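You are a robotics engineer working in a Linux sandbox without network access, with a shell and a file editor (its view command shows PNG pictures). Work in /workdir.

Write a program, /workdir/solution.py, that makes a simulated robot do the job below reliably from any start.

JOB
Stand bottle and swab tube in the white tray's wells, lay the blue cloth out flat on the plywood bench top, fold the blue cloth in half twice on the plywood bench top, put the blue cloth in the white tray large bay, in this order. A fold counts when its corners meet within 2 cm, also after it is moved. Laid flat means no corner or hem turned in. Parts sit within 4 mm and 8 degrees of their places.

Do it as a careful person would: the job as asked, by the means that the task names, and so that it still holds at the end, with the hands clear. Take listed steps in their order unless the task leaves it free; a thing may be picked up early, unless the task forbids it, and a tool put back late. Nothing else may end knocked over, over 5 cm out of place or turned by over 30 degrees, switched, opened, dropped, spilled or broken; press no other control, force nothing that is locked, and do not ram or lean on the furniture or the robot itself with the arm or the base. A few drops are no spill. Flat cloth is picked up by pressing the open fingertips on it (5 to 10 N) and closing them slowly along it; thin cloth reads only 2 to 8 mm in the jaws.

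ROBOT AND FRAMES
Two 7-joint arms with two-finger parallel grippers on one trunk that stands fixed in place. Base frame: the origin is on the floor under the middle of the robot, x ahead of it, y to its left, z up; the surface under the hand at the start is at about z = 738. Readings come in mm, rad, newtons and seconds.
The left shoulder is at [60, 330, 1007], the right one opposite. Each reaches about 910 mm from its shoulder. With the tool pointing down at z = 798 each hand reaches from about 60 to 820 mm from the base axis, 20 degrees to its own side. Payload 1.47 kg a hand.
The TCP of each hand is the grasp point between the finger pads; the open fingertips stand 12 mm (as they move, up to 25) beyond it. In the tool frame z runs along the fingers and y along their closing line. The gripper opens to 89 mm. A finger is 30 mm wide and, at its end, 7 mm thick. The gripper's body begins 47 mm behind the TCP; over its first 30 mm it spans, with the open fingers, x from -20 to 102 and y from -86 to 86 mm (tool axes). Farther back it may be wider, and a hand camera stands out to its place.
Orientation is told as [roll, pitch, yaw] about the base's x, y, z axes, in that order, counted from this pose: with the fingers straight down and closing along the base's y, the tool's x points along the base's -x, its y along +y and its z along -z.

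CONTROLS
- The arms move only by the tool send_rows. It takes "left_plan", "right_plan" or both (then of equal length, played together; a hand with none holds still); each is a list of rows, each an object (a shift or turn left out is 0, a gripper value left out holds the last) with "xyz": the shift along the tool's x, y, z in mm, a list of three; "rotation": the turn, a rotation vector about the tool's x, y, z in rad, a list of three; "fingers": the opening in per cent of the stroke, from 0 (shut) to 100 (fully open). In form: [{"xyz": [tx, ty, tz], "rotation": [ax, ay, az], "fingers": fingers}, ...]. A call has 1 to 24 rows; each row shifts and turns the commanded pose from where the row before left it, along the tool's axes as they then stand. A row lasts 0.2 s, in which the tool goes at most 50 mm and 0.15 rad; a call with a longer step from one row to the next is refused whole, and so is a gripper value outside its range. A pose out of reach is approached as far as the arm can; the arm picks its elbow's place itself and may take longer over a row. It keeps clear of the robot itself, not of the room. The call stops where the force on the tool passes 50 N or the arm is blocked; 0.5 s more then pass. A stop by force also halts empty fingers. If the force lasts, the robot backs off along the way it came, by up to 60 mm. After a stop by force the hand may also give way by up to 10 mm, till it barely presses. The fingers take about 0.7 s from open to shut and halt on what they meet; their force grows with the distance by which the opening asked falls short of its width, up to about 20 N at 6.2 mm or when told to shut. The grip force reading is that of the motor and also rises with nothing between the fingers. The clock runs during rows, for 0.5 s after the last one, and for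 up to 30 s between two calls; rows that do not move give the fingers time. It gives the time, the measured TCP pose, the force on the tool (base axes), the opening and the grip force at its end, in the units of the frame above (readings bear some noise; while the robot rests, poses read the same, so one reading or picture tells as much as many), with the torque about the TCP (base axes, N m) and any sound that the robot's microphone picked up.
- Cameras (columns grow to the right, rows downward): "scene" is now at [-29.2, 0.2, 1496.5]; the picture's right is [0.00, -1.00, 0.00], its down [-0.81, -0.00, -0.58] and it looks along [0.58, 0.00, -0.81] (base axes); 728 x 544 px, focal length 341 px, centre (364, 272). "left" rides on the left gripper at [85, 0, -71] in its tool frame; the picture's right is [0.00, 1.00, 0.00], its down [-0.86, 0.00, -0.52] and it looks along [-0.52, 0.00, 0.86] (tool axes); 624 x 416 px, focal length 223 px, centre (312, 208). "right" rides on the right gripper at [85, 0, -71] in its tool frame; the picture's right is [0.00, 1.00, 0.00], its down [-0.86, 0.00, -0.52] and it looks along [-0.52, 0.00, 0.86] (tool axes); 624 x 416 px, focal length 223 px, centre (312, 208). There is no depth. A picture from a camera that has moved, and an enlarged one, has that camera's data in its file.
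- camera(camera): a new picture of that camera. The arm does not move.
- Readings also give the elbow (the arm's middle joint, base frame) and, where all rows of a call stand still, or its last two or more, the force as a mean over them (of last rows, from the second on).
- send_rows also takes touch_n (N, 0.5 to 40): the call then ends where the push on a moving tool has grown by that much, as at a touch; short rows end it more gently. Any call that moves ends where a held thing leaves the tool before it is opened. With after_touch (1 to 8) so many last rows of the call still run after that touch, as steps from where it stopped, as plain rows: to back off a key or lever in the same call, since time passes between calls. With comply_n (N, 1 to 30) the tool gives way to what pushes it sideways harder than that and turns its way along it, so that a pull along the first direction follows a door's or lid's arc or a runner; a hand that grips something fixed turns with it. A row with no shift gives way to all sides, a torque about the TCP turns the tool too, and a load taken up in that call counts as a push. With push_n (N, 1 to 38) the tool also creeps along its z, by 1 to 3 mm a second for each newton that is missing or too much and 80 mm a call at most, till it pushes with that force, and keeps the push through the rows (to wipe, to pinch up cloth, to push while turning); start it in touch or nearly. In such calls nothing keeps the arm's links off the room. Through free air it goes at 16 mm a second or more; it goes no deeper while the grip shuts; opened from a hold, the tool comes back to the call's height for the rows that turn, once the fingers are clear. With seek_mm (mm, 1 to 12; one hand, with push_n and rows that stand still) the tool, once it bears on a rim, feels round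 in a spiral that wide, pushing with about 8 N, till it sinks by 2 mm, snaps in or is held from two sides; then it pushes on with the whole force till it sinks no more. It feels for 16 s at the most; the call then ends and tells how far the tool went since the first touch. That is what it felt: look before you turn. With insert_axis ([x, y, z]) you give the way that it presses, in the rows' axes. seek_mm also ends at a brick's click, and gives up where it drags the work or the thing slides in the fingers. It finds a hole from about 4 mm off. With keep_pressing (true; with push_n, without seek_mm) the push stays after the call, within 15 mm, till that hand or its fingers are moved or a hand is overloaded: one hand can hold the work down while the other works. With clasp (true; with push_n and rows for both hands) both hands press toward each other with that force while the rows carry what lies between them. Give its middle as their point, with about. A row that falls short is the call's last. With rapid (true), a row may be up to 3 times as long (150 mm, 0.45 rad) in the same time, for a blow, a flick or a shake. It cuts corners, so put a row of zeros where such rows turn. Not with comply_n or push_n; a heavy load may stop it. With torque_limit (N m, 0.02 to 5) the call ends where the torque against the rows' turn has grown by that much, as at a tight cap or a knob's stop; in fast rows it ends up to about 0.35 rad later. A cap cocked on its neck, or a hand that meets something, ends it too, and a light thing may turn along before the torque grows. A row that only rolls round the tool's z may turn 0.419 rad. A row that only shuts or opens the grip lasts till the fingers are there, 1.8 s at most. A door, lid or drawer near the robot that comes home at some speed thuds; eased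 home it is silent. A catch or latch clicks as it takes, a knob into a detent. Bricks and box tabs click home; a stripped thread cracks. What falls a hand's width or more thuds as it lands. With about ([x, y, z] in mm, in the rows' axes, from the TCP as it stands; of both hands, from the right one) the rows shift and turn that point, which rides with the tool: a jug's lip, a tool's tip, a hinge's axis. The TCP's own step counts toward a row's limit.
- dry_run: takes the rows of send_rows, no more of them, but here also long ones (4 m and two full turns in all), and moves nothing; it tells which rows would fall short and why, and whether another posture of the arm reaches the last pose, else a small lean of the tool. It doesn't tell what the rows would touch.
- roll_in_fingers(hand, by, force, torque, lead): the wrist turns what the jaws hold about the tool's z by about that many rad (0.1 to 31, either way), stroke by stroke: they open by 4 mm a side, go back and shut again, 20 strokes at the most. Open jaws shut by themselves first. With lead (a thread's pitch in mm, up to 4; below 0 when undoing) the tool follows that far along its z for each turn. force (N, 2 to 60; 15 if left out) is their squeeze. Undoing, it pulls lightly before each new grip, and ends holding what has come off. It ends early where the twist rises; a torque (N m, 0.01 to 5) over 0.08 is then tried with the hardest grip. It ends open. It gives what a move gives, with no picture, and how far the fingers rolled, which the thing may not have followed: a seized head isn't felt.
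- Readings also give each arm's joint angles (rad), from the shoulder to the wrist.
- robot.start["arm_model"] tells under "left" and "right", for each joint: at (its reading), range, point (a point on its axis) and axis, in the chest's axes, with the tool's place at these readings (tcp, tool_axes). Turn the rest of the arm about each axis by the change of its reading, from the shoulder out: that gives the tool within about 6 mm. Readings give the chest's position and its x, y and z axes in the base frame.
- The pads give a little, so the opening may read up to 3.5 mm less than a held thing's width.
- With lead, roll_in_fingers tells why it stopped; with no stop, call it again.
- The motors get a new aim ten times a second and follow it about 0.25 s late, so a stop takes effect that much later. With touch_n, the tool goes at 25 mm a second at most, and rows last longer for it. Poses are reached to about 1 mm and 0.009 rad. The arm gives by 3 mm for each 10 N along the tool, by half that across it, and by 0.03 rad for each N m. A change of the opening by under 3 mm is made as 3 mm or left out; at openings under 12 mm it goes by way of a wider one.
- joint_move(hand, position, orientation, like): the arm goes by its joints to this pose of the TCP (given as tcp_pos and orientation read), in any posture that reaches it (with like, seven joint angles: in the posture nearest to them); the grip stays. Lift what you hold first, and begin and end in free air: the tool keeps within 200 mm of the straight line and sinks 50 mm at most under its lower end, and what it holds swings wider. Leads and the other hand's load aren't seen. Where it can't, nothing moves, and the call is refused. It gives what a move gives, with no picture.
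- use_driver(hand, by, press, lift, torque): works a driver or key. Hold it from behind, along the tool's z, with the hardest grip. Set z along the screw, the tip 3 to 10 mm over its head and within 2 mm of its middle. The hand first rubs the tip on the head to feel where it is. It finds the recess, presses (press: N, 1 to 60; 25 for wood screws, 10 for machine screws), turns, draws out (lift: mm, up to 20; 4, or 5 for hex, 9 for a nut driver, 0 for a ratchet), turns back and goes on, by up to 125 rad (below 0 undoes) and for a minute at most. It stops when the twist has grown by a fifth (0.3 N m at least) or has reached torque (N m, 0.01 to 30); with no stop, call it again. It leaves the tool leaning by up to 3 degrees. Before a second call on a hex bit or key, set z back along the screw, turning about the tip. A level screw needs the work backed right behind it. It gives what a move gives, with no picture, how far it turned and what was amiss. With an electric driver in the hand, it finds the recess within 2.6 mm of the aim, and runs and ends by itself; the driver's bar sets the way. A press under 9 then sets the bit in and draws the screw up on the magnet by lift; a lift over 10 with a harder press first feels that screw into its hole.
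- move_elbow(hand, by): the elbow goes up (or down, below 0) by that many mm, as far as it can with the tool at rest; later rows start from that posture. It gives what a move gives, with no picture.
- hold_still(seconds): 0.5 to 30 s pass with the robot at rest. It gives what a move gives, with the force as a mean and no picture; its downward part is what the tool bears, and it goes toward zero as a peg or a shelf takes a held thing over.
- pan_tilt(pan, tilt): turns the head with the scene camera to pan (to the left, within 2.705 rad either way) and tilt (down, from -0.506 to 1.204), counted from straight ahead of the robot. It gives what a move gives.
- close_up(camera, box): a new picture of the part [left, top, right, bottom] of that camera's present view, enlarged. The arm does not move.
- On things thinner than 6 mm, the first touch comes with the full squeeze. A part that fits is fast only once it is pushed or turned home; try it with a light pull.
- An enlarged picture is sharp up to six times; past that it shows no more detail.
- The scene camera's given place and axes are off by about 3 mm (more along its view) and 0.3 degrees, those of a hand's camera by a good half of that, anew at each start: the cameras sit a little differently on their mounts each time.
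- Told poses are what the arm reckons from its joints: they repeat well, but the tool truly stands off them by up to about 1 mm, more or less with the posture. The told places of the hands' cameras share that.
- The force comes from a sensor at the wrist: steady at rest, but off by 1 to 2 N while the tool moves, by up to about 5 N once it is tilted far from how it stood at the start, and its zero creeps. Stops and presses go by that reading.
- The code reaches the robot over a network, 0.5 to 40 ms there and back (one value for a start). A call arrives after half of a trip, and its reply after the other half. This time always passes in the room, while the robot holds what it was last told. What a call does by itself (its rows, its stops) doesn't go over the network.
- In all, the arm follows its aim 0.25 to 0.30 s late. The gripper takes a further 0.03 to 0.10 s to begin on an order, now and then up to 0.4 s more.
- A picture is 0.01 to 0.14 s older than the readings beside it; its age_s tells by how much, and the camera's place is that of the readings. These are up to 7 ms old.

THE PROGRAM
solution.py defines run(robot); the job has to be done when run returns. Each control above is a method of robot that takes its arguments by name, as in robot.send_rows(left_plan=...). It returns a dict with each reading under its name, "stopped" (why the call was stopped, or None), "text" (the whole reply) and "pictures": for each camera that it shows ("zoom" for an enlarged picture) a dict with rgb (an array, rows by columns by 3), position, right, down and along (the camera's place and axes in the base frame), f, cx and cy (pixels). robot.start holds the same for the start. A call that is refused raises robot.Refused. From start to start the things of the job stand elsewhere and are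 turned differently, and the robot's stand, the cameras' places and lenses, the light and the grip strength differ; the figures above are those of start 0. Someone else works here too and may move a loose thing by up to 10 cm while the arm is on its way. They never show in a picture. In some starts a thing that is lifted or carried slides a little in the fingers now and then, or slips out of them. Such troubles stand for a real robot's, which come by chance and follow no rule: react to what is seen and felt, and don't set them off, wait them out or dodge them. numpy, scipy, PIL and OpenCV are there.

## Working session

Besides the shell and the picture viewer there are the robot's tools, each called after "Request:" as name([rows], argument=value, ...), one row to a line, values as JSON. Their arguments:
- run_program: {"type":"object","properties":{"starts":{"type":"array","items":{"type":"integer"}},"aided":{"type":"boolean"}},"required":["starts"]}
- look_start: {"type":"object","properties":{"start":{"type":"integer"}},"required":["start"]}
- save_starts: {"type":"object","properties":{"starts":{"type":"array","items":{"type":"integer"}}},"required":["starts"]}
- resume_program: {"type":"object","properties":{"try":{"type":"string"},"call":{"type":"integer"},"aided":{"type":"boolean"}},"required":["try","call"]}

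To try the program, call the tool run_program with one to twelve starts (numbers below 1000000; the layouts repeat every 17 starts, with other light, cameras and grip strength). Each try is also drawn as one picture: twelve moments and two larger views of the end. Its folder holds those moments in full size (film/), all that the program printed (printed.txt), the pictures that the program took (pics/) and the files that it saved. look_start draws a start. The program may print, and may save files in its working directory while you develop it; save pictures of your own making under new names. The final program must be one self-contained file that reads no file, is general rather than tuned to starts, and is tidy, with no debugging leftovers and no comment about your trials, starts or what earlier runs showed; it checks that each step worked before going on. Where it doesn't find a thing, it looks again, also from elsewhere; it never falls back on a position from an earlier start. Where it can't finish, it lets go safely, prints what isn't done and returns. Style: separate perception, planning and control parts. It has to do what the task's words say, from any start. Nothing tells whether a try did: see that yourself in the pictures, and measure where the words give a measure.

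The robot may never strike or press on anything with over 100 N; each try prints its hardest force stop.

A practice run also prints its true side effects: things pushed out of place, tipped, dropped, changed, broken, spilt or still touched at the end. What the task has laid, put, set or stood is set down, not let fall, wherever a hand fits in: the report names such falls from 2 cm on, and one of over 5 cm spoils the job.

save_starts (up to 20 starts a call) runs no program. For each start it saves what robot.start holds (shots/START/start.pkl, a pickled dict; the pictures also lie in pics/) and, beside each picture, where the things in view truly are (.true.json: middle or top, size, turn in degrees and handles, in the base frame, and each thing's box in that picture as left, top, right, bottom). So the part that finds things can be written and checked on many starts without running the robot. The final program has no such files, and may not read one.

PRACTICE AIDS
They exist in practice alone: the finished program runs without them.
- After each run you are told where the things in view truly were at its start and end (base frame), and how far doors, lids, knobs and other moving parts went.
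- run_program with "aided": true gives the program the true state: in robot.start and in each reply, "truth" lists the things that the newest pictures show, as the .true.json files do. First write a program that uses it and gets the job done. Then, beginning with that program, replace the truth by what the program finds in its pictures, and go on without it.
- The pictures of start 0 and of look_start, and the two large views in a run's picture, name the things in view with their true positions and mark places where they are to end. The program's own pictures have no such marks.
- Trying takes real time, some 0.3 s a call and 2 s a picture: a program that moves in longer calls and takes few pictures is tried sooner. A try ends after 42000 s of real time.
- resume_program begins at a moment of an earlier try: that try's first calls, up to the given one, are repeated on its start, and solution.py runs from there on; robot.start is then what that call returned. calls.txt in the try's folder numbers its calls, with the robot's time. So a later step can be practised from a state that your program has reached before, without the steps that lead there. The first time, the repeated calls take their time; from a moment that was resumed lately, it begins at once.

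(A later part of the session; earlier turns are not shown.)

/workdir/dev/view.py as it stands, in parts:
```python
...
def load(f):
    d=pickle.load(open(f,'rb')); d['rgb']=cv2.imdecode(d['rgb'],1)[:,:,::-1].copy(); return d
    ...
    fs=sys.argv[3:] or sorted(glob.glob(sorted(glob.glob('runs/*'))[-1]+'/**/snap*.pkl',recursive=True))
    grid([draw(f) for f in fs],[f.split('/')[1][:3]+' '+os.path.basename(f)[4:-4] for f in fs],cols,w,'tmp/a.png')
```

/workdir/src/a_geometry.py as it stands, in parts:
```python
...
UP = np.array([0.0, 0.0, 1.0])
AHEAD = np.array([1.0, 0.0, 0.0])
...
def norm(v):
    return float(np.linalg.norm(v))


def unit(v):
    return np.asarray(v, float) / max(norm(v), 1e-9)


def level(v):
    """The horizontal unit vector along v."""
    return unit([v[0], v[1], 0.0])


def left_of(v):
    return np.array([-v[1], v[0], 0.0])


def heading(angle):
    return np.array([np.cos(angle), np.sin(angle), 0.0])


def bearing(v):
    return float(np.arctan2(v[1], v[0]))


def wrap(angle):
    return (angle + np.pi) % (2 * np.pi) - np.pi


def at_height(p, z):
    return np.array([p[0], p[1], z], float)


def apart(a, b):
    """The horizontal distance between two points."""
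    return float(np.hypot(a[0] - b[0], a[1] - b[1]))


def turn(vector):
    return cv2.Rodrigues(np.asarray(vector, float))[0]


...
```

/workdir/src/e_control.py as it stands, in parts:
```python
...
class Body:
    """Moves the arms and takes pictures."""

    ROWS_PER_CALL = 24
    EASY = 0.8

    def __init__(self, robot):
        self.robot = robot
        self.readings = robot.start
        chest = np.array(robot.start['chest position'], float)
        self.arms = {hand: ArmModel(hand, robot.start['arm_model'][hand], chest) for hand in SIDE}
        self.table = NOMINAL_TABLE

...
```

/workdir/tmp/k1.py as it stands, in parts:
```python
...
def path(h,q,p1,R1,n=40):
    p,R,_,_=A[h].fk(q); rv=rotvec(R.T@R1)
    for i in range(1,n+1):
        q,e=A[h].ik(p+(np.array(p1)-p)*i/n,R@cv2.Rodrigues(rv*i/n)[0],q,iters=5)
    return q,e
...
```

```bash
cd /workdir; cat > dev/data.py <<'E'
import pickle, json, glob, numpy as np, cv2
def shot(s, cam='scene'):
    d = pickle.load(open(f'shots/{s}/start.pkl', 'rb')); pic = dict(d['pictures'][cam])
    pic['truth'] = json.load(open(f'shots/{s}/pics/000_{cam}.true.json'))['things']
    pic['all'] = {t['name']: t for c in ('left', 'right', 'scene') for t in json.load(open(f'shots/{s}/pics/000_{c}.true.json'))['things']}
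    pic['state'] = d
    for k in ('position', 'right', 'down', 'along'): pic[k] = np.array(pic[k], float)
    return pic
def snap(f):
    d = pickle.load(open(f, 'rb')); d['rgb'] = cv2.imdecode(d['rgb'], 1)[:, :, ::-1].copy(); d['all'] = {t['name']: t for t in d['truth'] or []}; return d
def thing(pic, key):
    for n, t in pic['all'].items():
        if key in n: return t
def project(pic, P):
    d = np.atleast_2d(P) - pic['position']; z = d @ pic['along']
    return np.column_stack([pic['cx'] + pic['f'] * (d @ pic['right']) / z, pic['cy'] + pic['f'] * (d @ pic['down']) / z])
def grid(ims, cols, w, out='tmp/a.png', labs=None):
    h = int(w * max(i.shape[0] / i.shape[1] for i in ims)); res = []
    for n, i in enumerate(ims):
        if i.ndim == 2: i = np.dstack([i] * 3)
        s = w / i.shape[1]; j = cv2.resize(np.ascontiguousarray(i), (w, min(h, int(i.shape[0] * s))), interpolation=cv2.INTER_AREA if s < 1 else cv2.INTER_CUBIC)
        k = np.zeros((h, w, 3), np.uint8); k[:j.shape[0]] = j
        lab = str(labs[n] if labs else n); cv2.putText(k, lab, (3, 14), 0, 0.45, (0, 0, 0), 3); cv2.putText(k, lab, (3, 14), 0, 0.45, (255, 255, 0), 1); res.append(k)
    while len(res) % cols: res.append(res[0] * 0)
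    cv2.imwrite(out, np.vstack([np.hstack(res[i:i + cols]) for i in range(0, len(res), cols)])[:, :, ::-1])
E
cat > tmp/col.py <<'E'
import sys; sys.path.insert(0,'dev')
from data import *
import matplotlib
E
python - <<'E'
import sys; sys.path.insert(0,'dev')
from data import *
np.set_printoptions(precision=2,suppress=True,linewidth=200)
rows=[]; ims=[]
for s in range(57):
    p=shot(s); b=thing(p,'bench'); bay=thing(p,'large bay'); bo=thing(p,'bottle'); tu=thing(p,'tube'); c=thing(p,'cloth')
    a=np.radians(b['yaw']+90); fw=np.array([np.cos(a),np.sin(a),0]); lf=np.array([-fw[1],fw[0],0])
    def col(P,r=1):
        u,v=np.round(project(p,P)[0]).astype(int); return np.median(p['rgb'][v-r:v+r+1,u-r:u+r+1].reshape(-1,3),0)
    ax=lambda t:np.array([np.cos(np.radians(t['yaw']+90)),np.sin(np.radians(t['yaw']+90)),0])
    B=np.array(bay['top'])
    rows.append([col(B-lf*260-fw*50,8),col(B,5),col(np.array(bo['centre'])-ax(bo)*46),col(np.array(tu['centre'])-ax(tu)*29),col(c['centre'],8),col(B-lf*760-fw*120,4)])
    uv=project(p,np.array([bo['centre']]))[0].astype(int); ims.append(p['rgb'][uv[1]-95:uv[1]+45,uv[0]-60:uv[0]+80])
    if s in(0,17,34,51): print(s,bo['centre'],bo['size'],tu['centre'],c['own_corners'],bay['top'],p['f'])
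R=np.array(rows)
for i,n in enumerate('bench tray orange green cloth gbench'.split()):
    L=np.log(R[:,i]+8); W=np.log(R[:,0]+8); T=np.log(R[:,1]+8)
    f=lambda L:np.column_stack([L[:,0]-L[:,1],L[:,2]-L[:,1],L[:,1]])
    for lab,F in (('abs',f(L)),('rel bench',f(L)-f(W)),('rel tray',f(L)-f(T))):
        print(n,lab,'min',F.min(0),'med',np.median(F,0),'max',F.max(0))
grid(ims[:54],9,210)
E
```

```text
0 [381.0, -198.0, 757.0] [37.0, 37.0, 121.0] [392.0, -288.0, 751.0] [[686.0, -295.0, 739.0], [641.0, -213.0, 739.0], [492.0, -171.0, 742.0], [517.0, -290.0, 759.0]] [434.0, 308.0, 742.0] 340.7
17 [381.0, -198.0, 757.0] [37.0, 37.0, 121.0] [392.0, -288.0, 751.0] [[686.0, -295.0, 739.0], [641.0, -213.0, 739.0], [492.0, -171.0, 742.0], [517.0, -290.0, 759.0]] [434.0, 308.0, 742.0] 290.7
34 [381.0, -198.0, 757.0] [37.0, 37.0, 121.0] [392.0, -288.0, 751.0] [[686.0, -295.0, 739.0], [641.0, -213.0, 739.0], [492.0, -171.0, 742.0], [517.0, -290.0, 759.0]] [434.0, 308.0, 742.0] 341.8
51 [381.0, -198.0, 757.0] [37.0, 37.0, 121.0] [392.0, -288.0, 751.0] [[686.0, -295.0, 739.0], [641.0, -213.0, 739.0], [492.0, -171.0, 742.0], [517.0, -290.0, 759.0]] [434.0, 308.0, 742.0] 293.6
bench abs min [ 0.05 -0.7   4.7 ] med [ 0.19 -0.42  5.02] max [ 0.32 -0.23  5.26]
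bench rel bench min [0. 0. 0.] med [0. 0. 0.] max [0. 0. 0.]
bench rel tray min [ 0.07 -0.58 -0.34] med [ 0.15 -0.33 -0.14] max [ 0.2  -0.16  0.08]
tray abs min [-0.03 -0.18  4.78] med [ 0.06 -0.09  5.15] max [0.19 0.01 5.49]
tray rel bench min [-0.2   0.16 -0.08] med [-0.15  0.33  0.14] max [-0.07  0.58  0.34]
tray rel tray min [0. 0. 0.] med [0. 0. 0.] max [0. 0. 0.]
orange abs min [ 0.28 -2.3   4.32] med [ 0.48 -0.72  4.87] max [ 0.69 -0.29  5.22]
orange rel bench min [ 0.13 -1.74 -0.82] med [ 0.29 -0.35 -0.12] max [0.48 0.12 0.2 ]
orange rel tray min [ 0.26 -2.21 -0.97] med [ 0.43 -0.63 -0.31] max [ 0.64 -0.22  0.13]
green abs min [-0.73 -0.88  4.11] med [-0.52 -0.5   4.74] max [-0.21 -0.29  4.97]
green rel bench min [-0.92 -0.39 -0.78] med [-0.69 -0.11 -0.26] max [-0.5   0.15 -0.05]
green rel tray min [-0.74 -0.74 -0.91] med [-0.54 -0.4  -0.43] max [-0.35 -0.24 -0.17]
cloth abs min [-0.51  0.28  4.01] med [-0.32  0.39  4.32] max [-0.14  0.52  4.64]
cloth rel bench min [-0.71  0.56 -1.06] med [-0.52  0.82 -0.71] max [-0.36  1.15 -0.42]
cloth rel tray min [-0.55  0.35 -1.33] med [-0.38  0.47 -0.86] max [-0.23  0.61 -0.54]
gbench abs min [-0.45 -0.35  4.38] med [-0.32 -0.23  4.68] max [-0.18 -0.09  5.02]
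gbench rel bench min [-0.68  0.02 -0.46] med [-0.52  0.18 -0.32] max [-0.39  0.5  -0.12]
gbench rel tray min [-0.52 -0.21 -0.76] med [-0.37 -0.14 -0.48] max [-0.28 -0.04 -0.16]
```

View /workdir/tmp/a.png

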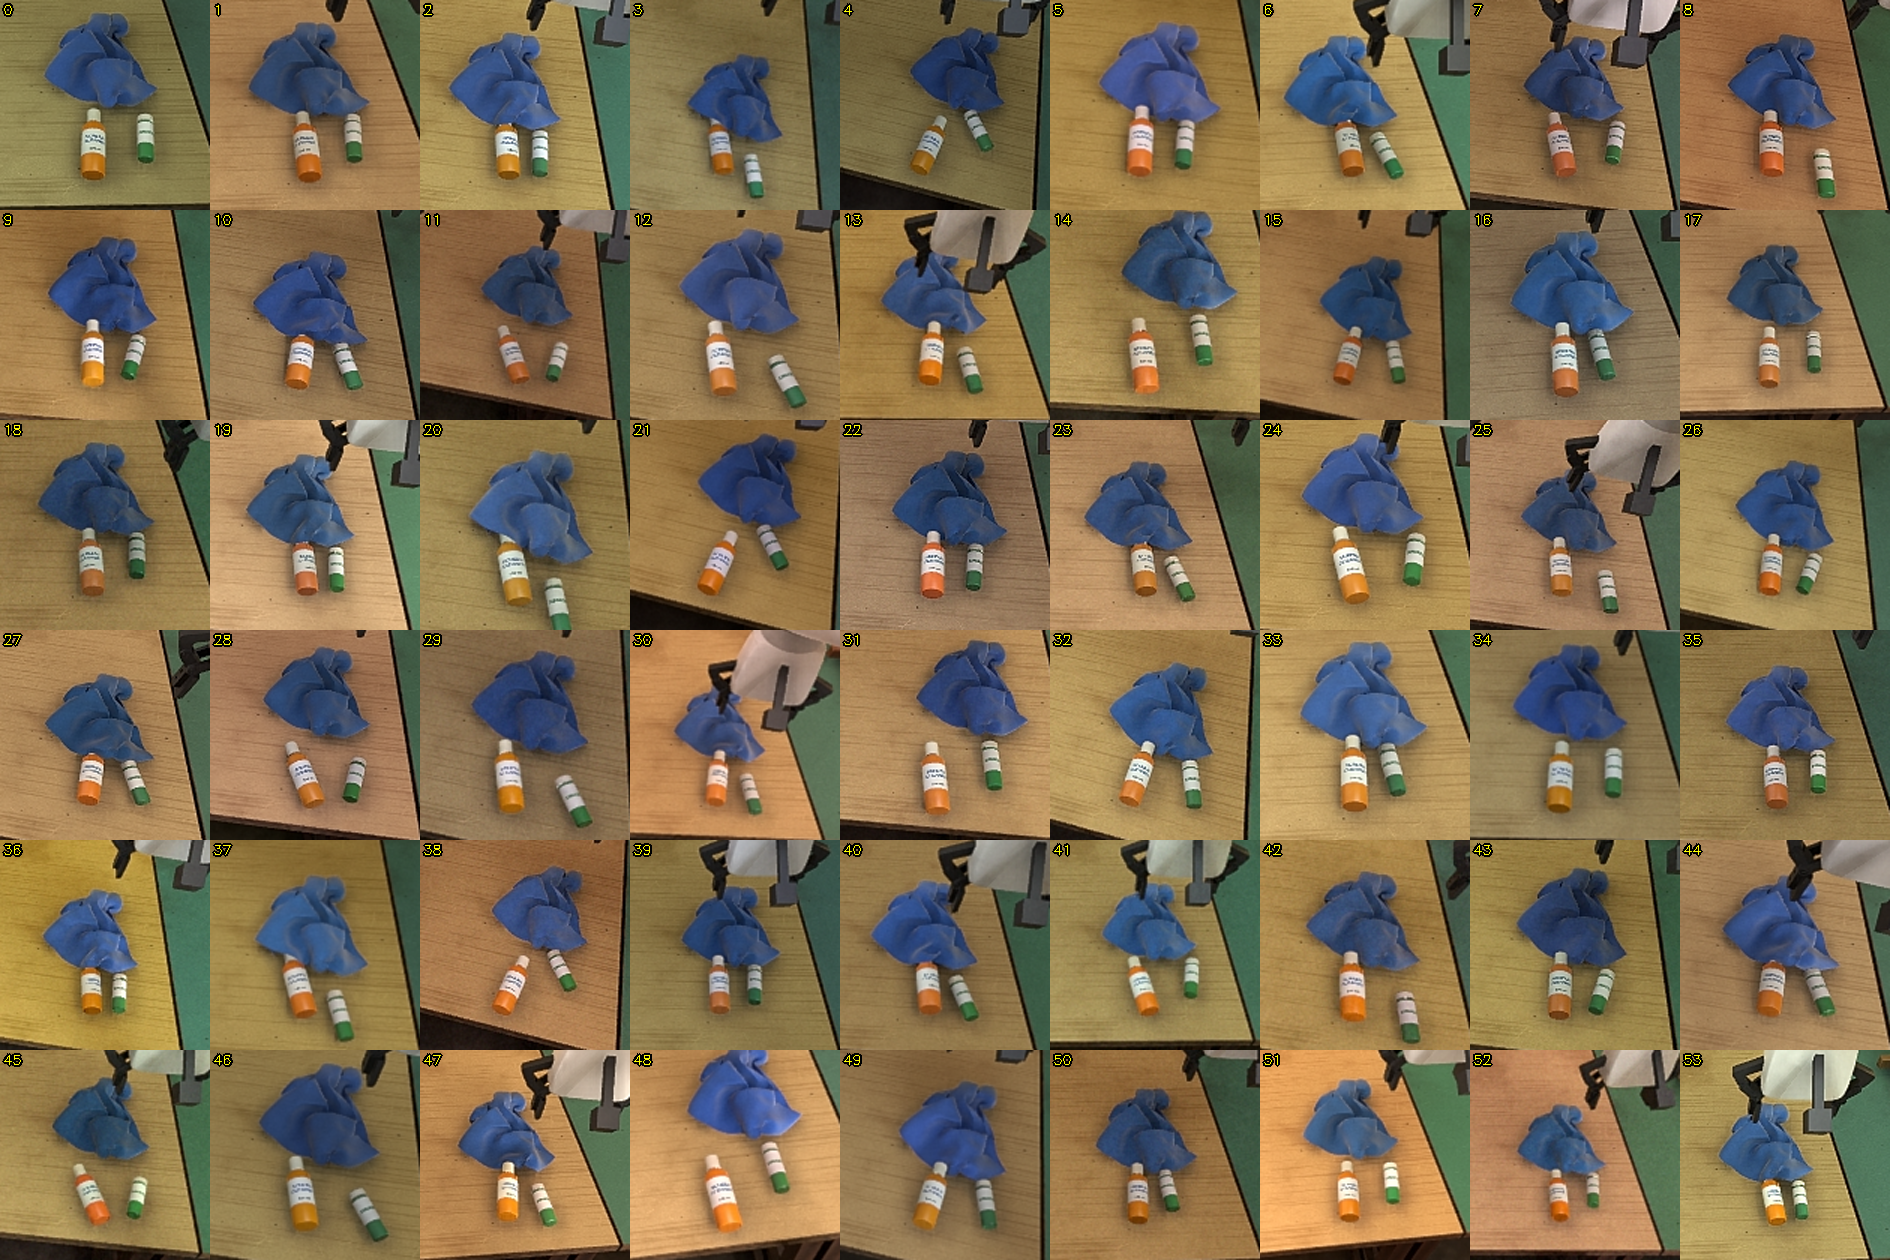

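```bash
cd /workdir; cat > tmp/prof.py <<'E'
import sys; sys.path.insert(0,'dev')
from data import *
ims=[]
for f,k in [('runs/014_start0/snap005_right_lying.pkl','bottle'),('runs/014_start1/snap005_right_lying.pkl','bottle'),('runs/014_start4/snap005_right_lying.pkl','bottle'),('runs/014_start0/snap019_right_lying.pkl','tube'),('runs/014_start1/snap020_right_lying.pkl','tube'),('runs/014_start4/snap020_right_lying.pkl','tube')]:
    p=snap(f); t=thing(p,k); a=np.array([np.cos(np.radians(t['yaw']+90)),np.sin(np.radians(t['yaw']+90)),0]); l=np.cross([0,0,1],a); d,_,L=t['size']
    u,v=np.meshgrid(np.linspace(-0.1,1.1,600),np.linspace(-1.5,1.5,200))
    h=np.sqrt(np.maximum(0,1-v**2))
    P=np.array(t['centre'])+a*((u-0.5)*L)[...,None]+l*(v*d/2)[...,None]+np.array([0,0,1])*(h*d/2)[...,None]
    uv=project(p,P.reshape(-1,3)).reshape(200,600,2).astype(np.float32)
    im=cv2.remap(p['rgb'],uv[...,0]-0.5,uv[...,1]-0.5,cv2.INTER_CUBIC)
    for x in range(50,551,50): cv2.line(im,(x,0),(x,25),(0,0,0),1)
    ims.append(im)
grid(ims,3,600)
p=snap('runs/014_start1/snap013_left_over.pkl'); q=snap('runs/014_start1/snap010_left_well.pkl')
out=[]
for f in ['runs/014_start1/snap010_left_well.pkl','runs/014_start0/snap010_left_well.pkl','runs/014_start4/snap010_left_well.pkl']:
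    p=snap(f); t=thing(p,'cleaning tray'); a=np.array([np.cos(np.radians(t['yaw']+90)),np.sin(np.radians(t['yaw']+90)),0]); l=np.cross([0,0,1],a); s=t['size'][1]/300
    u,v=np.meshgrid(np.linspace(-125,125,1000),np.linspace(160,60,400)); c=np.array(t['centre']); c[2]=t['foot_top_z'][0]+25
    P=c+a*(v*s)[...,None]-l*(u*s)[...,None]
    uv=project(p,P.reshape(-1,3)).reshape(400,1000,2).astype(np.float32)
    im=cv2.remap(p['rgb'],uv[...,0]-0.5,uv[...,1]-0.5,cv2.INTER_CUBIC)
    for x in range(20,1000,40): cv2.line(im,(x,0),(x,400 if (x-500)%200==0 else 12),(255,0,0),1)
    for y in range(0,400,40): cv2.line(im,(0,y),(1000 if y==200 else 12,y),(255,0,0),1)
    out.append(im); print(t)
grid(out,2,900,'tmp/b.png')
a=cv2.imread('tmp/a.png'); b=cv2.imread('tmp/b.png'); cv2.imwrite('tmp/a.png',np.vstack([a,b]))
E
python tmp/prof.py
```

```text
{'name': 'white cleaning tray', 'centre': [568.0, 216.0, 757.0], 'size': [218.0, 293.0, 28.0], 'yaw': -96.0, 'tilt': 0, 'foot_top_z': [743.0, 771.0]}
{'name': 'white cleaning tray', 'centre': [471.0, 309.0, 753.0], 'size': [224.0, 303.0, 29.0], 'yaw': -89.0, 'tilt': 0, 'foot_top_z': [738.0, 768.0]}
{'name': 'white cleaning tray', 'centre': [558.0, 392.0, 747.0], 'size': [220.0, 297.0, 29.0], 'yaw': -99.0, 'tilt': 0, 'foot_top_z': [733.0, 761.0]}
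```

View /workdir/tmp/a.png

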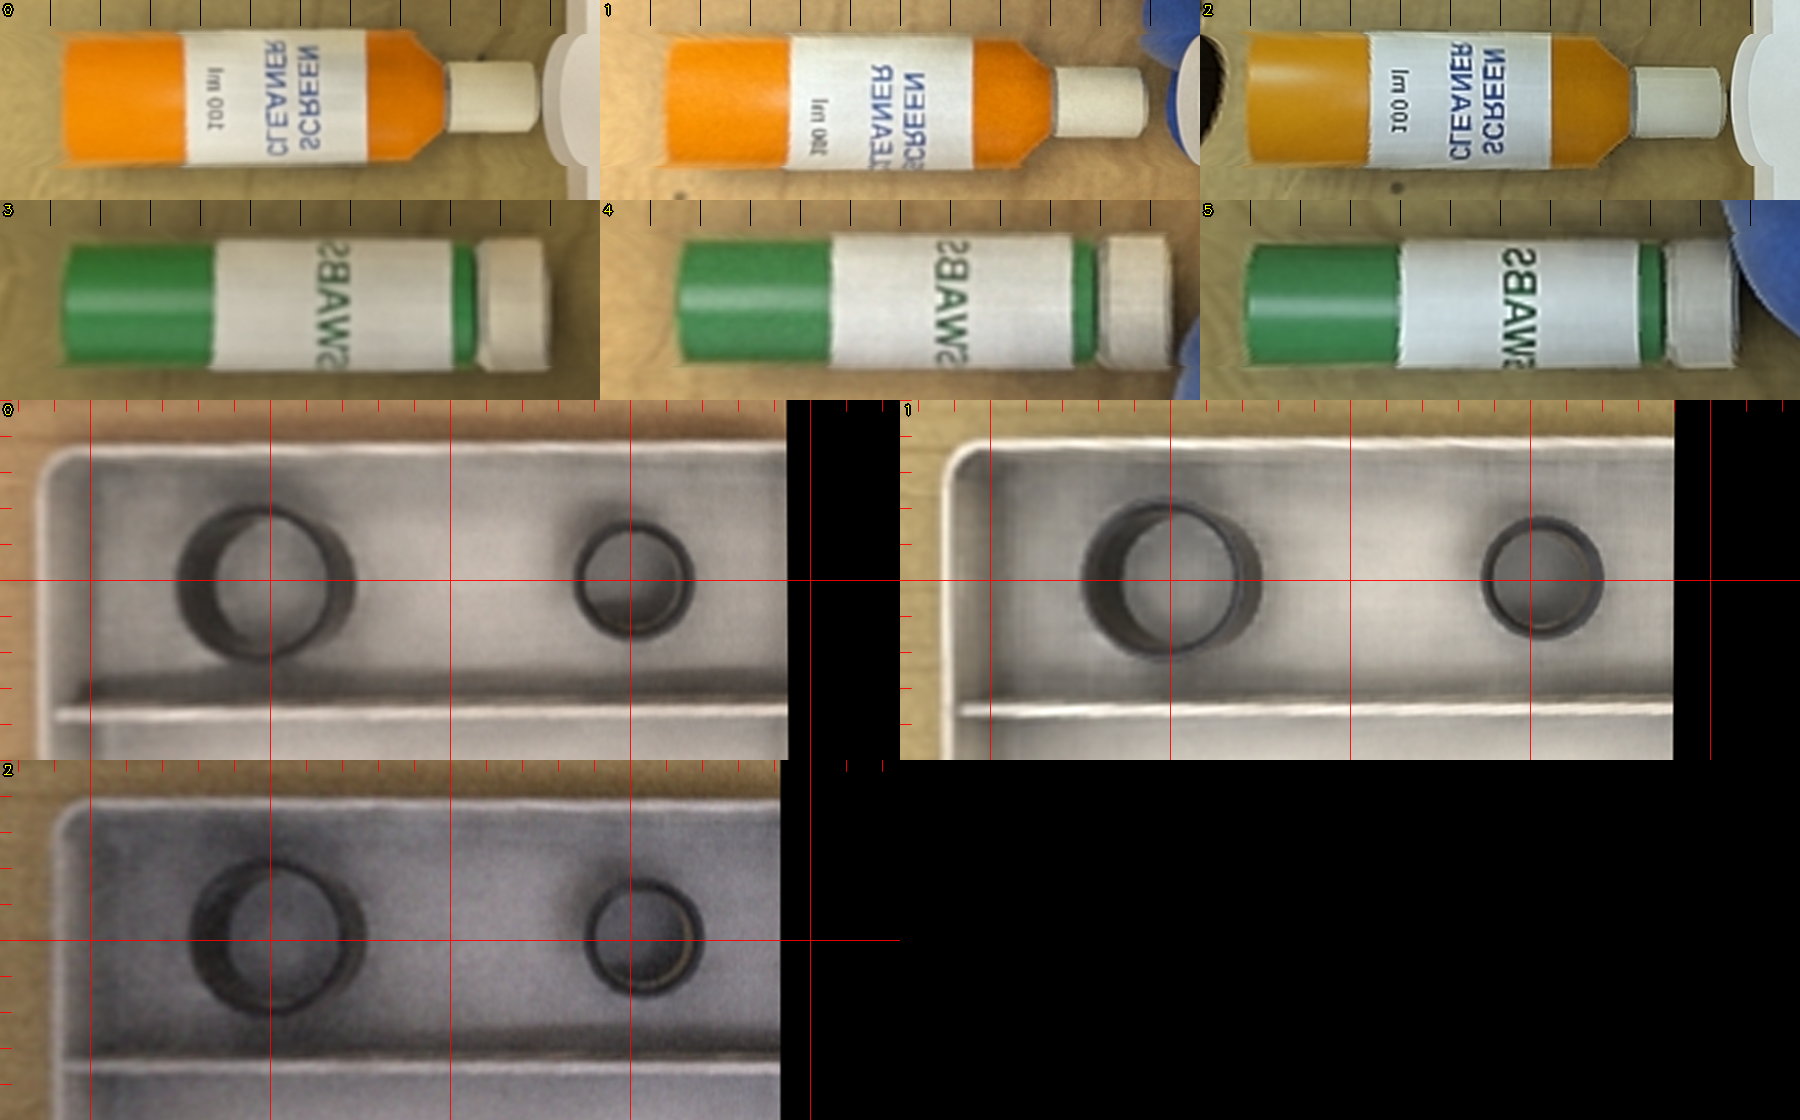

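```bash
cd /workdir/src; cat > b_perception.py <<'E'

# ======================================================================================
# Perception
# ======================================================================================

# What the things look like, at their nominal size. An item is a stack of bands
# (from, to, radius at both ends, colour), foot first.
Kind = namedtuple('Kind', 'name colour length radius bands well_side well_radius side_grip top_grip')
BOTTLE = Kind('bottle', 'orange', 119.0, 18.2,
              ((0, 29, 18, 18, 'orange'), (29, 73, 18.2, 18.2, 'white'), (73, 83, 18, 18, 'orange'),
               (83, 93, 18, 10.5, 'orange'), (93, 119, 10, 10, 'white')), 1, 21.8, 70.0, 84.0)
TUBE = Kind('swab tube', 'green', 80.0, 12.5,
            ((0, 24.5, 12, 12, 'green'), (24.5, 63.5, 12.5, 12.5, 'white'), (63.5, 67.5, 12, 12, 'green'),
             (67.5, 80, 12.9, 12.9, 'white')), -1, 17.0, 53.0, 63.0)
TRAY_LENGTH, TRAY_WIDTH, TRAY_HEIGHT, TRAY_FLOOR = 300.0, 222.0, 29.0, 4.0
WELL_AHEAD, WELL_ASIDE, WELL_TOP, WELL_WALL, BAY_BEHIND = 110.0, 51.0, 24.0, 2.8, 37.0
NOMINAL_TABLE = 738.0

Item = namedtuple('Item', 'foot axis scale score')
CIRCLE = np.array([heading(a) for a in np.linspace(0, 2 * np.pi, 24, endpoint=False)])


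class Tray(namedtuple('Tray', 'centre ahead scale')):
    """The tray; `ahead` points from its large bay toward its wells."""

    def place(self, ahead, aside):
        return self.centre + self.scale * (ahead * self.ahead + aside * left_of(self.ahead))

    def well(self, kind):
        return self.place(WELL_AHEAD, WELL_ASIDE * kind.well_side)

    def bay(self):
        return self.place(-BAY_BEHIND, 0)

    def outline(self):
        return np.array([self.place(a * (TRAY_LENGTH / 2 - 12) + 12 * c[0], b * (TRAY_WIDTH / 2 - 12) + 12 * c[1])
                         for a, b in itertools.product((-1, 1), repeat=2) for c in CIRCLE[::2]])

    def distance(self, p):
        """How far a point lies outside the tray, seen from above; below zero inside."""
        d = np.asarray(p) - self.centre
        out = np.abs([d @ self.ahead, d @ left_of(self.ahead)]) - self.scale * np.array([TRAY_LENGTH, TRAY_WIDTH]) / 2
        return norm(np.maximum(out, 0)) + min(out.max(), 0)


class Bench(namedtuple('Bench', 'corner ahead')):
    """The plywood top, by its front right corner and the direction away from its front edge."""

    def place(self, ahead, left):
        return self.corner + ahead * self.ahead + left * left_of(self.ahead)

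    def coordinates(self, p):
        d = np.asarray(p) - self.corner
        return d @ self.ahead, d @ left_of(self.ahead)


def ramp(value, width):
    return np.clip(value / width, -1, 1)


class View:
    """A picture with its camera, and how much each pixel speaks for (+1) or against (-1) a colour."""

    def __init__(self, picture, correction=(0, 0, 0)):
        self.position = np.array(picture['position'], float) + correction
        self.axes = np.array([picture['right'], picture['down'], picture['along']], float)
        self.focal = float(picture['f'])
        self.centre = np.array([picture['cx'], picture['cy']]) - 0.5
        self.rgb = cv2.GaussianBlur(np.asarray(picture['rgb'], np.float32), (0, 0), 0.8)
        self.size = np.array(self.rgb.shape[1::-1])
        log = np.log(self.rgb + 8)
        self.red, self.blue = log[..., 0] - log[..., 1], log[..., 2] - log[..., 1]
        self.light = log.max(axis=2)
        self.hidden = np.zeros(self.light.shape, bool)
        self.sample_wood(np.s_[:, :])

    def sample_wood(self, region):
        """Takes the plywood's colour in a region as the reference for all other colours."""
        red, blue, light = self.red[region], self.blue[region], self.light[region]
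        warm = (red - blue > 0.25) & (red > -0.05) & (light > np.log(70)) & ~self.hidden[region]
        if warm.sum() > 0.05 * warm.size > 0:
            self.wood = [float(np.median(channel[warm])) for channel in (red, blue, light)]
        elif not hasattr(self, 'wood'):
            self.wood = [0.2, -0.4, 5.0]

    def evidence(self, colour, region=np.s_[:, :]):
        red, blue, light = self.red[region], self.blue[region], self.light[region]
        wood_red, wood_blue, wood_light = self.wood
        if colour == 'blue':
            value = np.minimum(ramp(blue - red - 0.2, 0.15), ramp(blue - 0.08, 0.08))
        elif colour == 'orange':
            value = ramp(red - wood_red + 0.35 * np.maximum(wood_blue - blue, 0) - 0.17, 0.08)
        elif colour == 'green':
            value = np.minimum(ramp(wood_red - red - 0.36, 0.12), ramp(-0.05 - blue, 0.08))
        elif colour == 'white':
            warmth = wood_red - wood_blue
            value = np.minimum.reduce([ramp(0.68 * warmth - (red - blue), 0.12 * warmth), ramp(red + 0.16, 0.06),
                                       ramp(0.16 - blue, 0.08), ramp(light - wood_light + 0.8, 0.2)])
        elif colour == 'dark':
            value = ramp(wood_light - light - 0.75, 0.25)
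        else:
            value = np.minimum.reduce([ramp(0.2 - np.abs(red - wood_red), 0.05),
                                       ramp(0.35 - np.abs(blue - wood_blue), 0.1), ramp(light - wood_light + 0.6, 0.1)])
        return np.where(self.hidden[region], 0, value).astype(np.float32)

    def project(self, points):
        d = (np.asarray(points) - self.position) @ self.axes.T
        return self.centre + self.focal * d[..., :2] / np.maximum(d[..., 2:], 1)

    def ground(self, pixels, z):
        """Where the rays through these pixels meet the level z."""
        d = (np.asarray(pixels, float) - self.centre) / self.focal
        rays = d @ self.axes[:2] + self.axes[2]
        return self.position + rays * (z - self.position[2]) / np.minimum(rays[..., 2:], -1e-3)

    def region(self, points):
        """The part of the picture that holds these points, as slices."""
        pixels = self.project(points)
        low = np.clip(np.floor(pixels.min(axis=0)), 0, self.size - 2).astype(int)
        high = np.clip(np.ceil(pixels.max(axis=0)), low + 2, self.size).astype(int)
        return np.s_[low[1]:high[1], low[0]:high[0]]

    def sample(self, image, points):
        """An image's values where a two-dimensional array of points is seen; zero out of view."""
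        return cv2.remap(image, self.project(points).astype(np.float32), None, cv2.INTER_LINEAR)


def cube(centre, half):
    return np.asarray(centre) + half * np.array(list(itertools.product((-1, 1), repeat=3)))


class Plan:
    """A level grid, to see pictures as from above."""

    def __init__(self, low, high, z, cell):
        self.low, self.z, self.cell = np.array(low[:2], float), z, cell
        counts = np.round((np.array(high[:2]) - self.low) / cell).astype(int) + 1
        self.points = self.place(np.stack(np.meshgrid(*map(np.arange, counts)), axis=-1))

    def place(self, cells):
        xy = self.low + self.cell * np.asarray(cells, float)
        return np.concatenate([xy, np.full(xy.shape[:-1] + (1,), self.z)], axis=-1)

    def fill(self, polygon):
        image = np.zeros(self.points.shape[:2], np.uint8)
        cells = (np.asarray(polygon)[:, :2] - self.low) / self.cell
        cv2.fillPoly(image, [np.round(cells * 16).astype(np.int32)], 1, shift=4)
        return image


def blobs(mask, smallest):
    """The outlines of a mask's blobs, largest first."""
    contours = cv2.findContours(mask.astype(np.uint8), cv2.RETR_EXTERNAL, cv2.CHAIN_APPROX_NONE)[0]
    return [c[:, 0] for c in sorted(contours, key=cv2.contourArea, reverse=True) if cv2.contourArea(c) >= smallest]


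def disc(size):
    return cv2.getStructuringElement(cv2.MORPH_ELLIPSE, (size, size))


def paint(image, pixels, value):
    """Fills the convex hull of these pixels."""
    hull = cv2.convexHull(np.round(np.clip(pixels, -2e4, 2e4) * 16).astype(np.int32))
    cv2.fillConvexPoly(image, hull, value, shift=4)


def climb(score, start, steps, rounds=2):
    """The parameters near `start` with the highest score."""
    best = np.array(start, float)
    for count in range(rounds):
        simplex = np.vstack([np.zeros(len(best)), np.eye(len(best))]) * (-0.5) ** count
        result = minimize(lambda x: -score(best + x * steps), simplex[0], method='Nelder-Mead',
                          options={'initial_simplex': simplex, 'xatol': 0.03, 'fatol': 1e-3, 'maxfev': 130})
        best = best + result.x * steps
    return best, -result.fun


class ItemMatcher:
    """Scores poses of a bottle or tube by how well its bands cover the colours in a picture."""

    def __init__(self, view, kind, near, reach):
        self.view, self.kind = view, kind
        region = view.region(cube(near, reach))
        view.sample_wood(region)
        self.origin = np.array([region[1].start, region[0].start])
        colour, white = view.evidence(kind.colour, region), view.evidence('white', region)
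        seen = view.evidence('blue', region) < 0
        self.gain = np.stack([0 * colour, colour * seen, 0.6 * white * seen,
                              -np.maximum(colour, 0), -0.3 * np.maximum(white, 0)]).reshape(5, -1)
        self.labels = np.zeros(colour.shape, np.uint8)

    def draw(self, foot, axis, scale):
        """Labels the bands 1 and 2, and a rim round them 3 and 4."""
        across = unit(np.cross(axis, UP if abs(axis[2]) < 0.7 else AHEAD))
        circle = CIRCLE[:, :2] @ np.array([across, np.cross(axis, across)])
        eye = (self.view.position - foot) @ axis / scale
        bands = sorted(self.kind.bands, key=lambda band: -max(band[0] - eye, eye - band[1]))
        self.labels[:] = 0
        for grow, offset in ((4, 2), (0, 0)):
            for start, end, first, second, colour in bands:
                points = np.vstack([axis * (start - grow) + circle * (first + grow),
                                    axis * (end + grow) + circle * (second + grow)])
                paint(self.labels, self.view.project(foot + scale * points) - self.origin,
                      offset + (2 if colour == 'white' else 1))
        return self.labels

    def score(self, foot, axis, scale):
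        labels = self.draw(foot, axis, scale).ravel()
        covered = np.flatnonzero(labels)
        pixels_per_mm = self.view.focal / max((self.near - self.view.position) @ self.view.axes[2], 40)
        area = 2 * self.kind.radius * self.kind.length * pixels_per_mm ** 2
        return float(self.gain[labels[covered], covered].sum()) / area - 8 * max(abs(scale - 1) - 0.03, 0)

    def fit(self, pose, start, steps, rounds=2):
        """Fits the parameters of pose(*parameters) -> foot, axis, scale; scores by the share that agrees."""
        foot, axis, _ = pose(*start)
        self.near = foot + axis * self.kind.length / 2
        best, _ = climb(lambda x: self.score(*pose(*x)), start, np.array(steps), rounds)
        labels = self.draw(*pose(*best)).ravel()
        covered = np.flatnonzero(labels)
        possible = np.sum(labels == 1) + 0.6 * np.sum(labels == 2)
        return Item(*pose(*best), float(self.gain[labels[covered], covered].sum()) / max(possible, 50))

    def lying(self, middle, direction, floor, rounds=2):
        def pose(x, y, angle, scale):
            axis = heading(angle)
            return np.array([x, y, floor + self.kind.radius]) - axis * self.kind.length * scale / 2, axis, scale
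        return self.fit(pose, [middle[0], middle[1], direction, 1], [5, 5, 0.15, 0.03], rounds)

    def standing(self, foot, scale, rounds=2):
        return self.fit(lambda x, y: (np.array([x, y, foot[2]]), UP, scale), foot[:2], [4, 4], rounds)

    def held(self, item, tool):
        """An item between the pads can only shift and swing in their plane."""
        def pose(across, along, swing):
            rotation = turn(tool.R[:, 1] * swing)
            foot = tool.p + rotation @ (item.foot - tool.p) + tool.R @ [across, 0, along]
            return foot, rotation @ item.axis, item.scale
        return self.fit(pose, [0, 0, 0], [3, 3, 0.08], 3)


def middle_of(item, kind):
    return item.foot + item.axis * kind.length * item.scale / 2


def is_upright(item):
    return item.axis[2] > 0.7


def find_item(view, kind, table, tray, allowed, scale=1.0):
    """The bottle or tube, lying or standing, wherever allowed(point) holds; None if not seen."""
    view.sample_wood(np.s_[:, :])
    mask = cv2.morphologyEx((view.evidence(kind.colour) > 0).astype(np.uint8), cv2.MORPH_OPEN, disc(3))
    spots = []
    for outline in blobs(mask, 8):
        points = view.ground(outline, table + kind.radius)
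        area = cv2.contourArea(points[:, :2].astype(np.float32))
        if 60 < area < 12 * kind.radius * kind.length and allowed(points.mean(axis=0)):
            spots.append((area, outline.mean(axis=0)))
    found = []
    for _, pixel in sorted(spots, key=lambda spot: -spot[0])[:4]:
        spot = view.ground(pixel, table + kind.radius)
        floor = table + (TRAY_FLOOR if tray.distance(spot) < 0 else 0)
        matcher = ItemMatcher(view, kind, spot + UP * 30, kind.length)
        matcher.near = spot
        first_band = kind.bands[0][1] / 2
        angle = max(np.arange(0, 2 * np.pi, 0.3), key=lambda a: matcher.score(spot - heading(a) * first_band, heading(a), 1))
        found.append(matcher.lying(spot + heading(angle) * (kind.length / 2 - first_band), angle, floor, 1))
        feet = [at_height(view.ground(pixel, floor + height), floor) for height in np.arange(10, kind.length, 9)]
        found.append(matcher.standing(max(feet, key=lambda foot: matcher.score(foot, UP, scale)), scale, 1))
    best = max(found, key=lambda item: item.score, default=None)
    return best if best and best.score > 0.3 else None


def refine_item(view, kind, item):
    """The item's place from a picture that shows it near where it is expected; None if it is not there."""
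    middle = middle_of(item, kind)
    matcher = ItemMatcher(view, kind, middle, 0.5 * kind.length + 25)
    if is_upright(item):
        better = matcher.standing(item.foot, item.scale, 3)
    else:
        better = matcher.lying(middle, bearing(item.axis), item.foot[2] - kind.radius, 3)
    return better if better.score > 0.3 and apart(middle_of(better, kind), middle) < 25 else None


def find_tray(view, table):
    """The white tray, by its outline and the dark wells at one end; None if not seen."""
    view.sample_wood(np.s_[:, :])
    plan = Plan((150, -450), (1000, 800), table + TRAY_HEIGHT / 2, 2.0)
    filled = np.maximum(view.evidence('white'), view.evidence('blue'))
    mask = cv2.morphologyEx((view.sample(view.evidence('white'), plan.points) > 0).astype(np.uint8),
                            cv2.MORPH_CLOSE, disc(5))
    dark = np.maximum(view.evidence('dark'), 0)
    best, best_score = None, 0.6
    for outline in blobs(mask, 3000)[:4]:
        centre, size, degrees = cv2.minAreaRect(outline)
        if not (260 < max(size) * plan.cell < 400 and 180 < min(size) * plan.cell < 300):
            continue
        centre, angle = plan.place(centre), np.radians(degrees) + (np.pi / 2 if size[0] < size[1] else 0)
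        region = view.region(cube(centre, 210) * [1, 1, 0] + UP * table)
        view.sample_wood(region)
        gain = np.maximum(view.evidence('white', region), np.minimum(filled[region], 0))
        image = np.zeros(gain.shape, np.uint8)

        def tray_at(x, y, direction, scale):
            return Tray(np.array([x, y, table]), heading(direction), scale)

        def score(parameters):
            outline = tray_at(*parameters).outline()
            image[:] = 0
            paint(image, view.project(np.vstack([outline + UP * 6, outline + UP * TRAY_HEIGHT]))
                  - [region[1].start, region[0].start], 1)
            return float(gain[image > 0].sum())

        area = max(1.0, cv2.contourArea(cv2.convexHull(view.project(tray_at(*centre[:2], angle, 1).outline()).astype(np.float32))))
        (x, y, angle, scale), value = climb(lambda p: score(p) / area, [*centre[:2], angle, 1], np.array([5, 5, 0.04, 0.03]))
        if value > best_score and 0.88 < scale < 1.12:
            def darkness(tray):
                rings = [tray.well(kind) + CIRCLE * kind.well_radius * share + UP * 14
                         for kind in (BOTTLE, TUBE) for share in (0.8, 1.0, 1.2)]
                return -view.sample(view.light, np.array(rings)).mean()
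            best = max((tray_at(x, y, a, scale) for a in (angle, angle + np.pi)), key=darkness)
            best_score = value
    return best


def find_well(view, kind, guess, scale):
    """The middle of an empty well near a guess, by the edges of its dark ring; None if not there."""
    fine = np.array([heading(a) for a in np.linspace(0, 2 * np.pi, 72, endpoint=False)])
    toward_eye = fine @ level(view.position - guess) > 0
    outer_z, inner_z = np.where(toward_eye, TRAY_FLOOR, WELL_TOP), np.full(72, WELL_TOP)

    def contrasts(centres, size):
        radius = kind.well_radius * size
        def light(r, z):
            return view.sample(view.light, centres[:, None] + fine * r + UP * z[:, None])
        outer = light(radius + 1.2, outer_z) - light(radius - 1.2, outer_z)
        inner = light(radius - WELL_WALL - 1.2, inner_z) - light(radius - WELL_WALL + 1.2, inner_z)
        return np.clip(np.hstack([outer, inner[:, toward_eye]]), -0.35, 0.35)

    grid = Plan(guess - 16, guess + 16, guess[2], 1.0).points.reshape(-1, 3)
    start = grid[np.argmax(contrasts(grid, scale).mean(axis=1))]
    (x, y, size), _ = climb(lambda p: 10 * contrasts(np.array([[p[0], p[1], guess[2]]]), p[2]).mean(),
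                            [*start[:2], scale], np.array([0.7, 0.7, 0.03]))
    centre = np.array([x, y, guess[2]])
    return centre if np.mean(contrasts(centre[None], size) > 0.04) > 0.6 and abs(size - scale) < 0.1 else None


def find_bench(view, table, tray):
    """The plywood top, by its front edge and its right edge; None if not seen."""
    plan = Plan((100, -800), (900, 500), table, 2.0)
    view.sample_wood(view.region(cube(tray.centre, 330) * [1, 1, 0] + UP * table))
    mask = cv2.morphologyEx((view.sample(view.evidence('wood'), plan.points) > 0).astype(np.uint8), cv2.MORPH_OPEN, disc(3))
    outlines = blobs(cv2.morphologyEx(mask, cv2.MORPH_CLOSE, disc(3)), 20000)
    if not outlines:
        return None
    points = plan.place(outlines[0])

    def best_line(points, normals):
        """The line that most points lie on, among those that have the top on their inner side."""
        options = []
        for normal in normals:
            offsets = points @ normal
            outer = np.sort(offsets[offsets < offsets.min() + 120])
            counts = np.searchsorted(outer, outer + 4) - np.arange(len(outer))
            options.append((counts.max(), outer[counts.argmax()] + 2, normal))
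        return max(options, key=lambda option: option[0])

    inner = points[(points[:, 0] > 110) & (points[:, 0] < 890) & (np.abs(points[:, 1] + 150) < 640)]
    count, front, ahead = best_line(inner, [heading(a) for a in np.arange(-0.5, 0.5, 0.004)])
    other_count, right, left = best_line(inner, [left_of(ahead)])
    return Bench(ahead * front + left * right + UP * table, ahead) if min(count, other_count) > 40 else None

E
cd /workdir; cat > dev/lib.py <<'E'
import glob
for f in sorted(glob.glob('/workdir/src/[a-y]_*.py')): exec(compile(open(f).read(), f, 'exec'))
from data import *
np.set_printoptions(precision=1, suppress=True, linewidth=190)
E
cat > tmp/t1.py <<'E'
import sys,time; sys.path.insert(0,'dev')
from lib import *
for s in range(int(sys.argv[1]),int(sys.argv[2])):
    p=shot(s); v=View(p); b=thing(p,'bench'); Z=b['top'][2]; t0=time.time()
    tray=find_tray(v,Z); t1=time.time()
    if tray is None: print(s,'no tray'); continue
    bay=thing(p,'large bay'); e=tray.bay()-bay['top']; tt=thing(p,'cleaning tray')
    be=find_bench(v,Z,tray); fw=heading(np.radians(b['yaw']+90)); co=np.array(b['top'])-fw*395-left_of(fw)*600
    out='%d tray %s %.1f sc %.3f bench %s %.1f '%(s,e[:2],np.degrees(bearing(tray.ahead))-bay['yaw']-90,tray.scale/(tt['size'][1]/300) if tt else 0,(be.corner-co)[:2] if be else None,np.degrees(bearing(be.ahead))-b['yaw']-90 if be else 0)
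    t2=time.time()
    for k,n in((BOTTLE,'bottle'),(TUBE,'tube')):
        it=find_item(v,k,Z,tray,lambda q: min(be.coordinates(q))>-30 and be.coordinates(q)[0]<700 and be.coordinates(q)[1]<1000); t=thing(p,n)
        if it is None: out+='| NONE '; continue
        out+='| %s %s %.0f sc %.2f s %.2f '%('UP' if is_upright(it) else '',(middle_of(it,k)-t['centre'])[:2],np.degrees(wrap(bearing(it.axis)-np.radians(t['yaw']+90))),it.scale*k.length/t['size'][2],it.score)
    print(out,'%.1f %.1f %.1f'%(t1-t0,t2-t1,time.time()-t2))
E
python tmp/t1.py 0 28 > tmp/o1 & python tmp/t1.py 28 57 > tmp/o2; wait; cat tmp/o1 tmp/o2
```

```text
0 tray [ 5.1 -1.7] 0.1 sc 0.995 bench [ 1.5 -9.1] 0.1 |  [ 3.2 -4.3] 0 sc 1.01 s 0.83 |  [ 3.4 -4.1] -0 sc 0.96 s 0.71  0.1 0.0 0.3
1 no tray
2 tray [ 558.5 -758.3] 154.0 sc 1.030 bench [-4.1  4.9] 0.1 |  [-4.5  7.5] -0 sc 0.99 s 0.69 |  [-2.1  8. ] 2 sc 1.03 s 0.55  0.1 0.0 0.3
3 tray [-0.6  1.7] -0.6 sc 1.008 bench [-10.2   4.8] -0.7 |  [0.3 2.9] 1 sc 1.01 s 0.77 |  [0.4 3.3] 0 sc 0.96 s 0.61  0.1 0.0 0.3
4 tray [ 434.1 -693.2] 169.8 sc 0.000 bench [-6.4 -0.6] 0.1 |  [-0.2  0.2] -0 sc 1.00 s 0.79 |  [0.4 0.5] 1 sc 1.00 s 0.57  0.1 0.0 0.3
5 no tray
6 tray [-0.1  2.7] 0.5 sc 0.994 bench [2.  0.3] 0.4 |  [4.5 3.6] -0 sc 0.99 s 0.72 |  [4.2 4.4] 1 sc 0.96 s 0.73  0.1 0.0 0.3
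7 tray [-2.   5.4] -0.5 sc 1.002 bench [-19.4   2.7] -1.2 |  [1.6 2.3] -1 sc 0.98 s 0.83 |  [-0.1  2.3] -0 sc 0.93 s 0.66  0.1 0.0 0.3
8 tray [1.4 1.1] 0.2 sc 0.993 bench [ 0.2 -5.7] 0.2 |  [ 3.7 -0.3] 1 sc 0.99 s 0.82 |  [ 2.6 -1.4] -3 sc 0.96 s 0.78  0.1 0.0 0.3
9 tray [ 5.  -3.3] -0.1 sc 0.997 bench [-10.5  -2. ] -0.8 |  [ 5.2 -3.2] -1 sc 1.01 s 0.75 |  [ 8.2 -3.4] 1 sc 1.00 s 0.69  0.1 0.0 0.3
10 tray [-1.6 -0.7] 0.2 sc 0.997 bench [-2.3 -7.5] 0.3 |  [-2.2 -3. ] -1 sc 1.01 s 0.73 |  [-0.3 -1.9] 2 sc 0.99 s 0.65  0.0 0.0 0.2
11 tray [ 492.9 -778.7] 162.4 sc 1.059 bench [-7.5 -3.6] -0.1 |  [ 1.  -0.6] 0 sc 1.00 s 0.70 |  [ 0.1 -2.3] 1 sc 0.98 s 0.61  0.1 0.0 0.3
12 tray [-2.7  3.7] 0.3 sc 0.992 bench [-4.6 -3. ] 0.2 |  [-3.9  1.8] 0 sc 1.02 s 0.73 |  [-5.9  1. ] 2 sc 0.99 s 0.61  0.1 0.0 0.2
13 tray [2.1 5.5] 0.5 sc 1.006 bench [ 3.7 -8.4] 0.4 |  [ 6.3 -0.9] 1 sc 0.99 s 0.78 |  [ 8.  -2.3] 3 sc 0.98 s 0.65  0.1 0.0 0.2
14 tray [-2.9 -3.3] 0.1 sc 0.992 bench [-11.2  -5.1] -0.4 |  [ 0.7 -2.7] -1 sc 1.00 s 0.85 |  [ 0.4 -2.7] -0 sc 0.96 s 0.67  0.0 0.0 0.2
15 tray [0.5 4.7] -0.5 sc 0.992 bench [-8.4  3.4] -0.4 |  [-0.1  0.8] -0 sc 1.00 s 0.75 |  [1.6 3. ] 1 sc 0.99 s 0.55  0.1 0.0 0.2
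16 tray [-4.2 -7. ] -0.2 sc 0.996 bench [-10.9  -5.6] -0.4 |  [-5.5 -4. ] -1 sc 1.00 s 0.80 |  [-6.3 -4.3] -1 sc 0.99 s 0.60  0.1 0.0 0.2
17 tray [-6.4  3.3] 0.7 sc 0.990 bench [-6.7 -1.2] 0.4 |  [-4.9  3.5] -1 sc 0.98 s 0.67 |  [-5.   5.3] -1 sc 0.95 s 0.58  0.1 0.0 0.1
18 no tray
19 tray [ 2.4 -1.9] 0.6 sc 0.991 bench [  2.5 -12.9] 0.4 |  [ 4.6 -5.5] -1 sc 1.00 s 0.67 |  [ 8.5 -6. ] 4 sc 1.00 s 0.61  0.1 0.0 0.2
28 tray [2.1 2. ] 0.1 sc 0.995 bench [-6.6 -3.5] -0.4 |  [ 3.3 -1. ] 0 sc 1.01 s 0.74 |  [ 2.8 -2.4] 1 sc 0.99 s 0.64  0.1 0.0 0.2
29 tray [ 533.7 -773.5] 155.1 sc 0.000 bench [-3.  1.] 0.0 |  [-0.4  4.2] -0 sc 1.02 s 0.79 |  [-2.9  3.3] -1 sc 0.99 s 0.61  0.1 0.0 0.3Traceback (most recent call last):
  File "/workdir/tmp/t1.py", line 12, in <module>
    it=find_item(v,k,Z,tray,lambda q: min(be.coordinates(q))>-30 and be.coordinates(q)[0]<700 and be.coordinates(q)[1]<1000); t=thing(p,n)
  File "/workdir/src/b_perception.py", line 258, in find_item
    if 60 < area < 12 * kind.radius * kind.length and allowed(points.mean(axis=0)):
                                                      ~~~~~~~^^^^^^^^^^^^^^^^^^^^^
  File "/workdir/tmp/t1.py", line 12, in <lambda>
    it=find_item(v,k,Z,tray,lambda q: min(be.coordinates(q))>-30 and be.coordinates(q)[0]<700 and be.coordinates(q)[1]<1000); t=thing(p,n)
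                                          ^^^^^^^^^^^^^^
AttributeError: 'NoneType' object has no attribute 'coordinates'
Traceback (most recent call last):
  File "/workdir/tmp/t1.py", line 12, in <module>
    it=find_item(v,k,Z,tray,lambda q: min(be.coordinates(q))>-30 and be.coordinates(q)[0]<700 and be.coordinates(q)[1]<1000); t=thing(p,n)
  File "/workdir/src/b_perception.py", line 258, in find_item
    if 60 < area < 12 * kind.radius * kind.length and allowed(points.mean(axis=0)):
                                                      ~~~~~~~^^^^^^^^^^^^^^^^^^^^^
  File "/workdir/tmp/t1.py", line 12, in <lambda>
    it=find_item(v,k,Z,tray,lambda q: min(be.coordinates(q))>-30 and be.coordinates(q)[0]<700 and be.coordinates(q)[1]<1000); t=thing(p,n)
                                          ^^^^^^^^^^^^^^
AttributeError: 'NoneType' object has no attribute 'coordinates'
```

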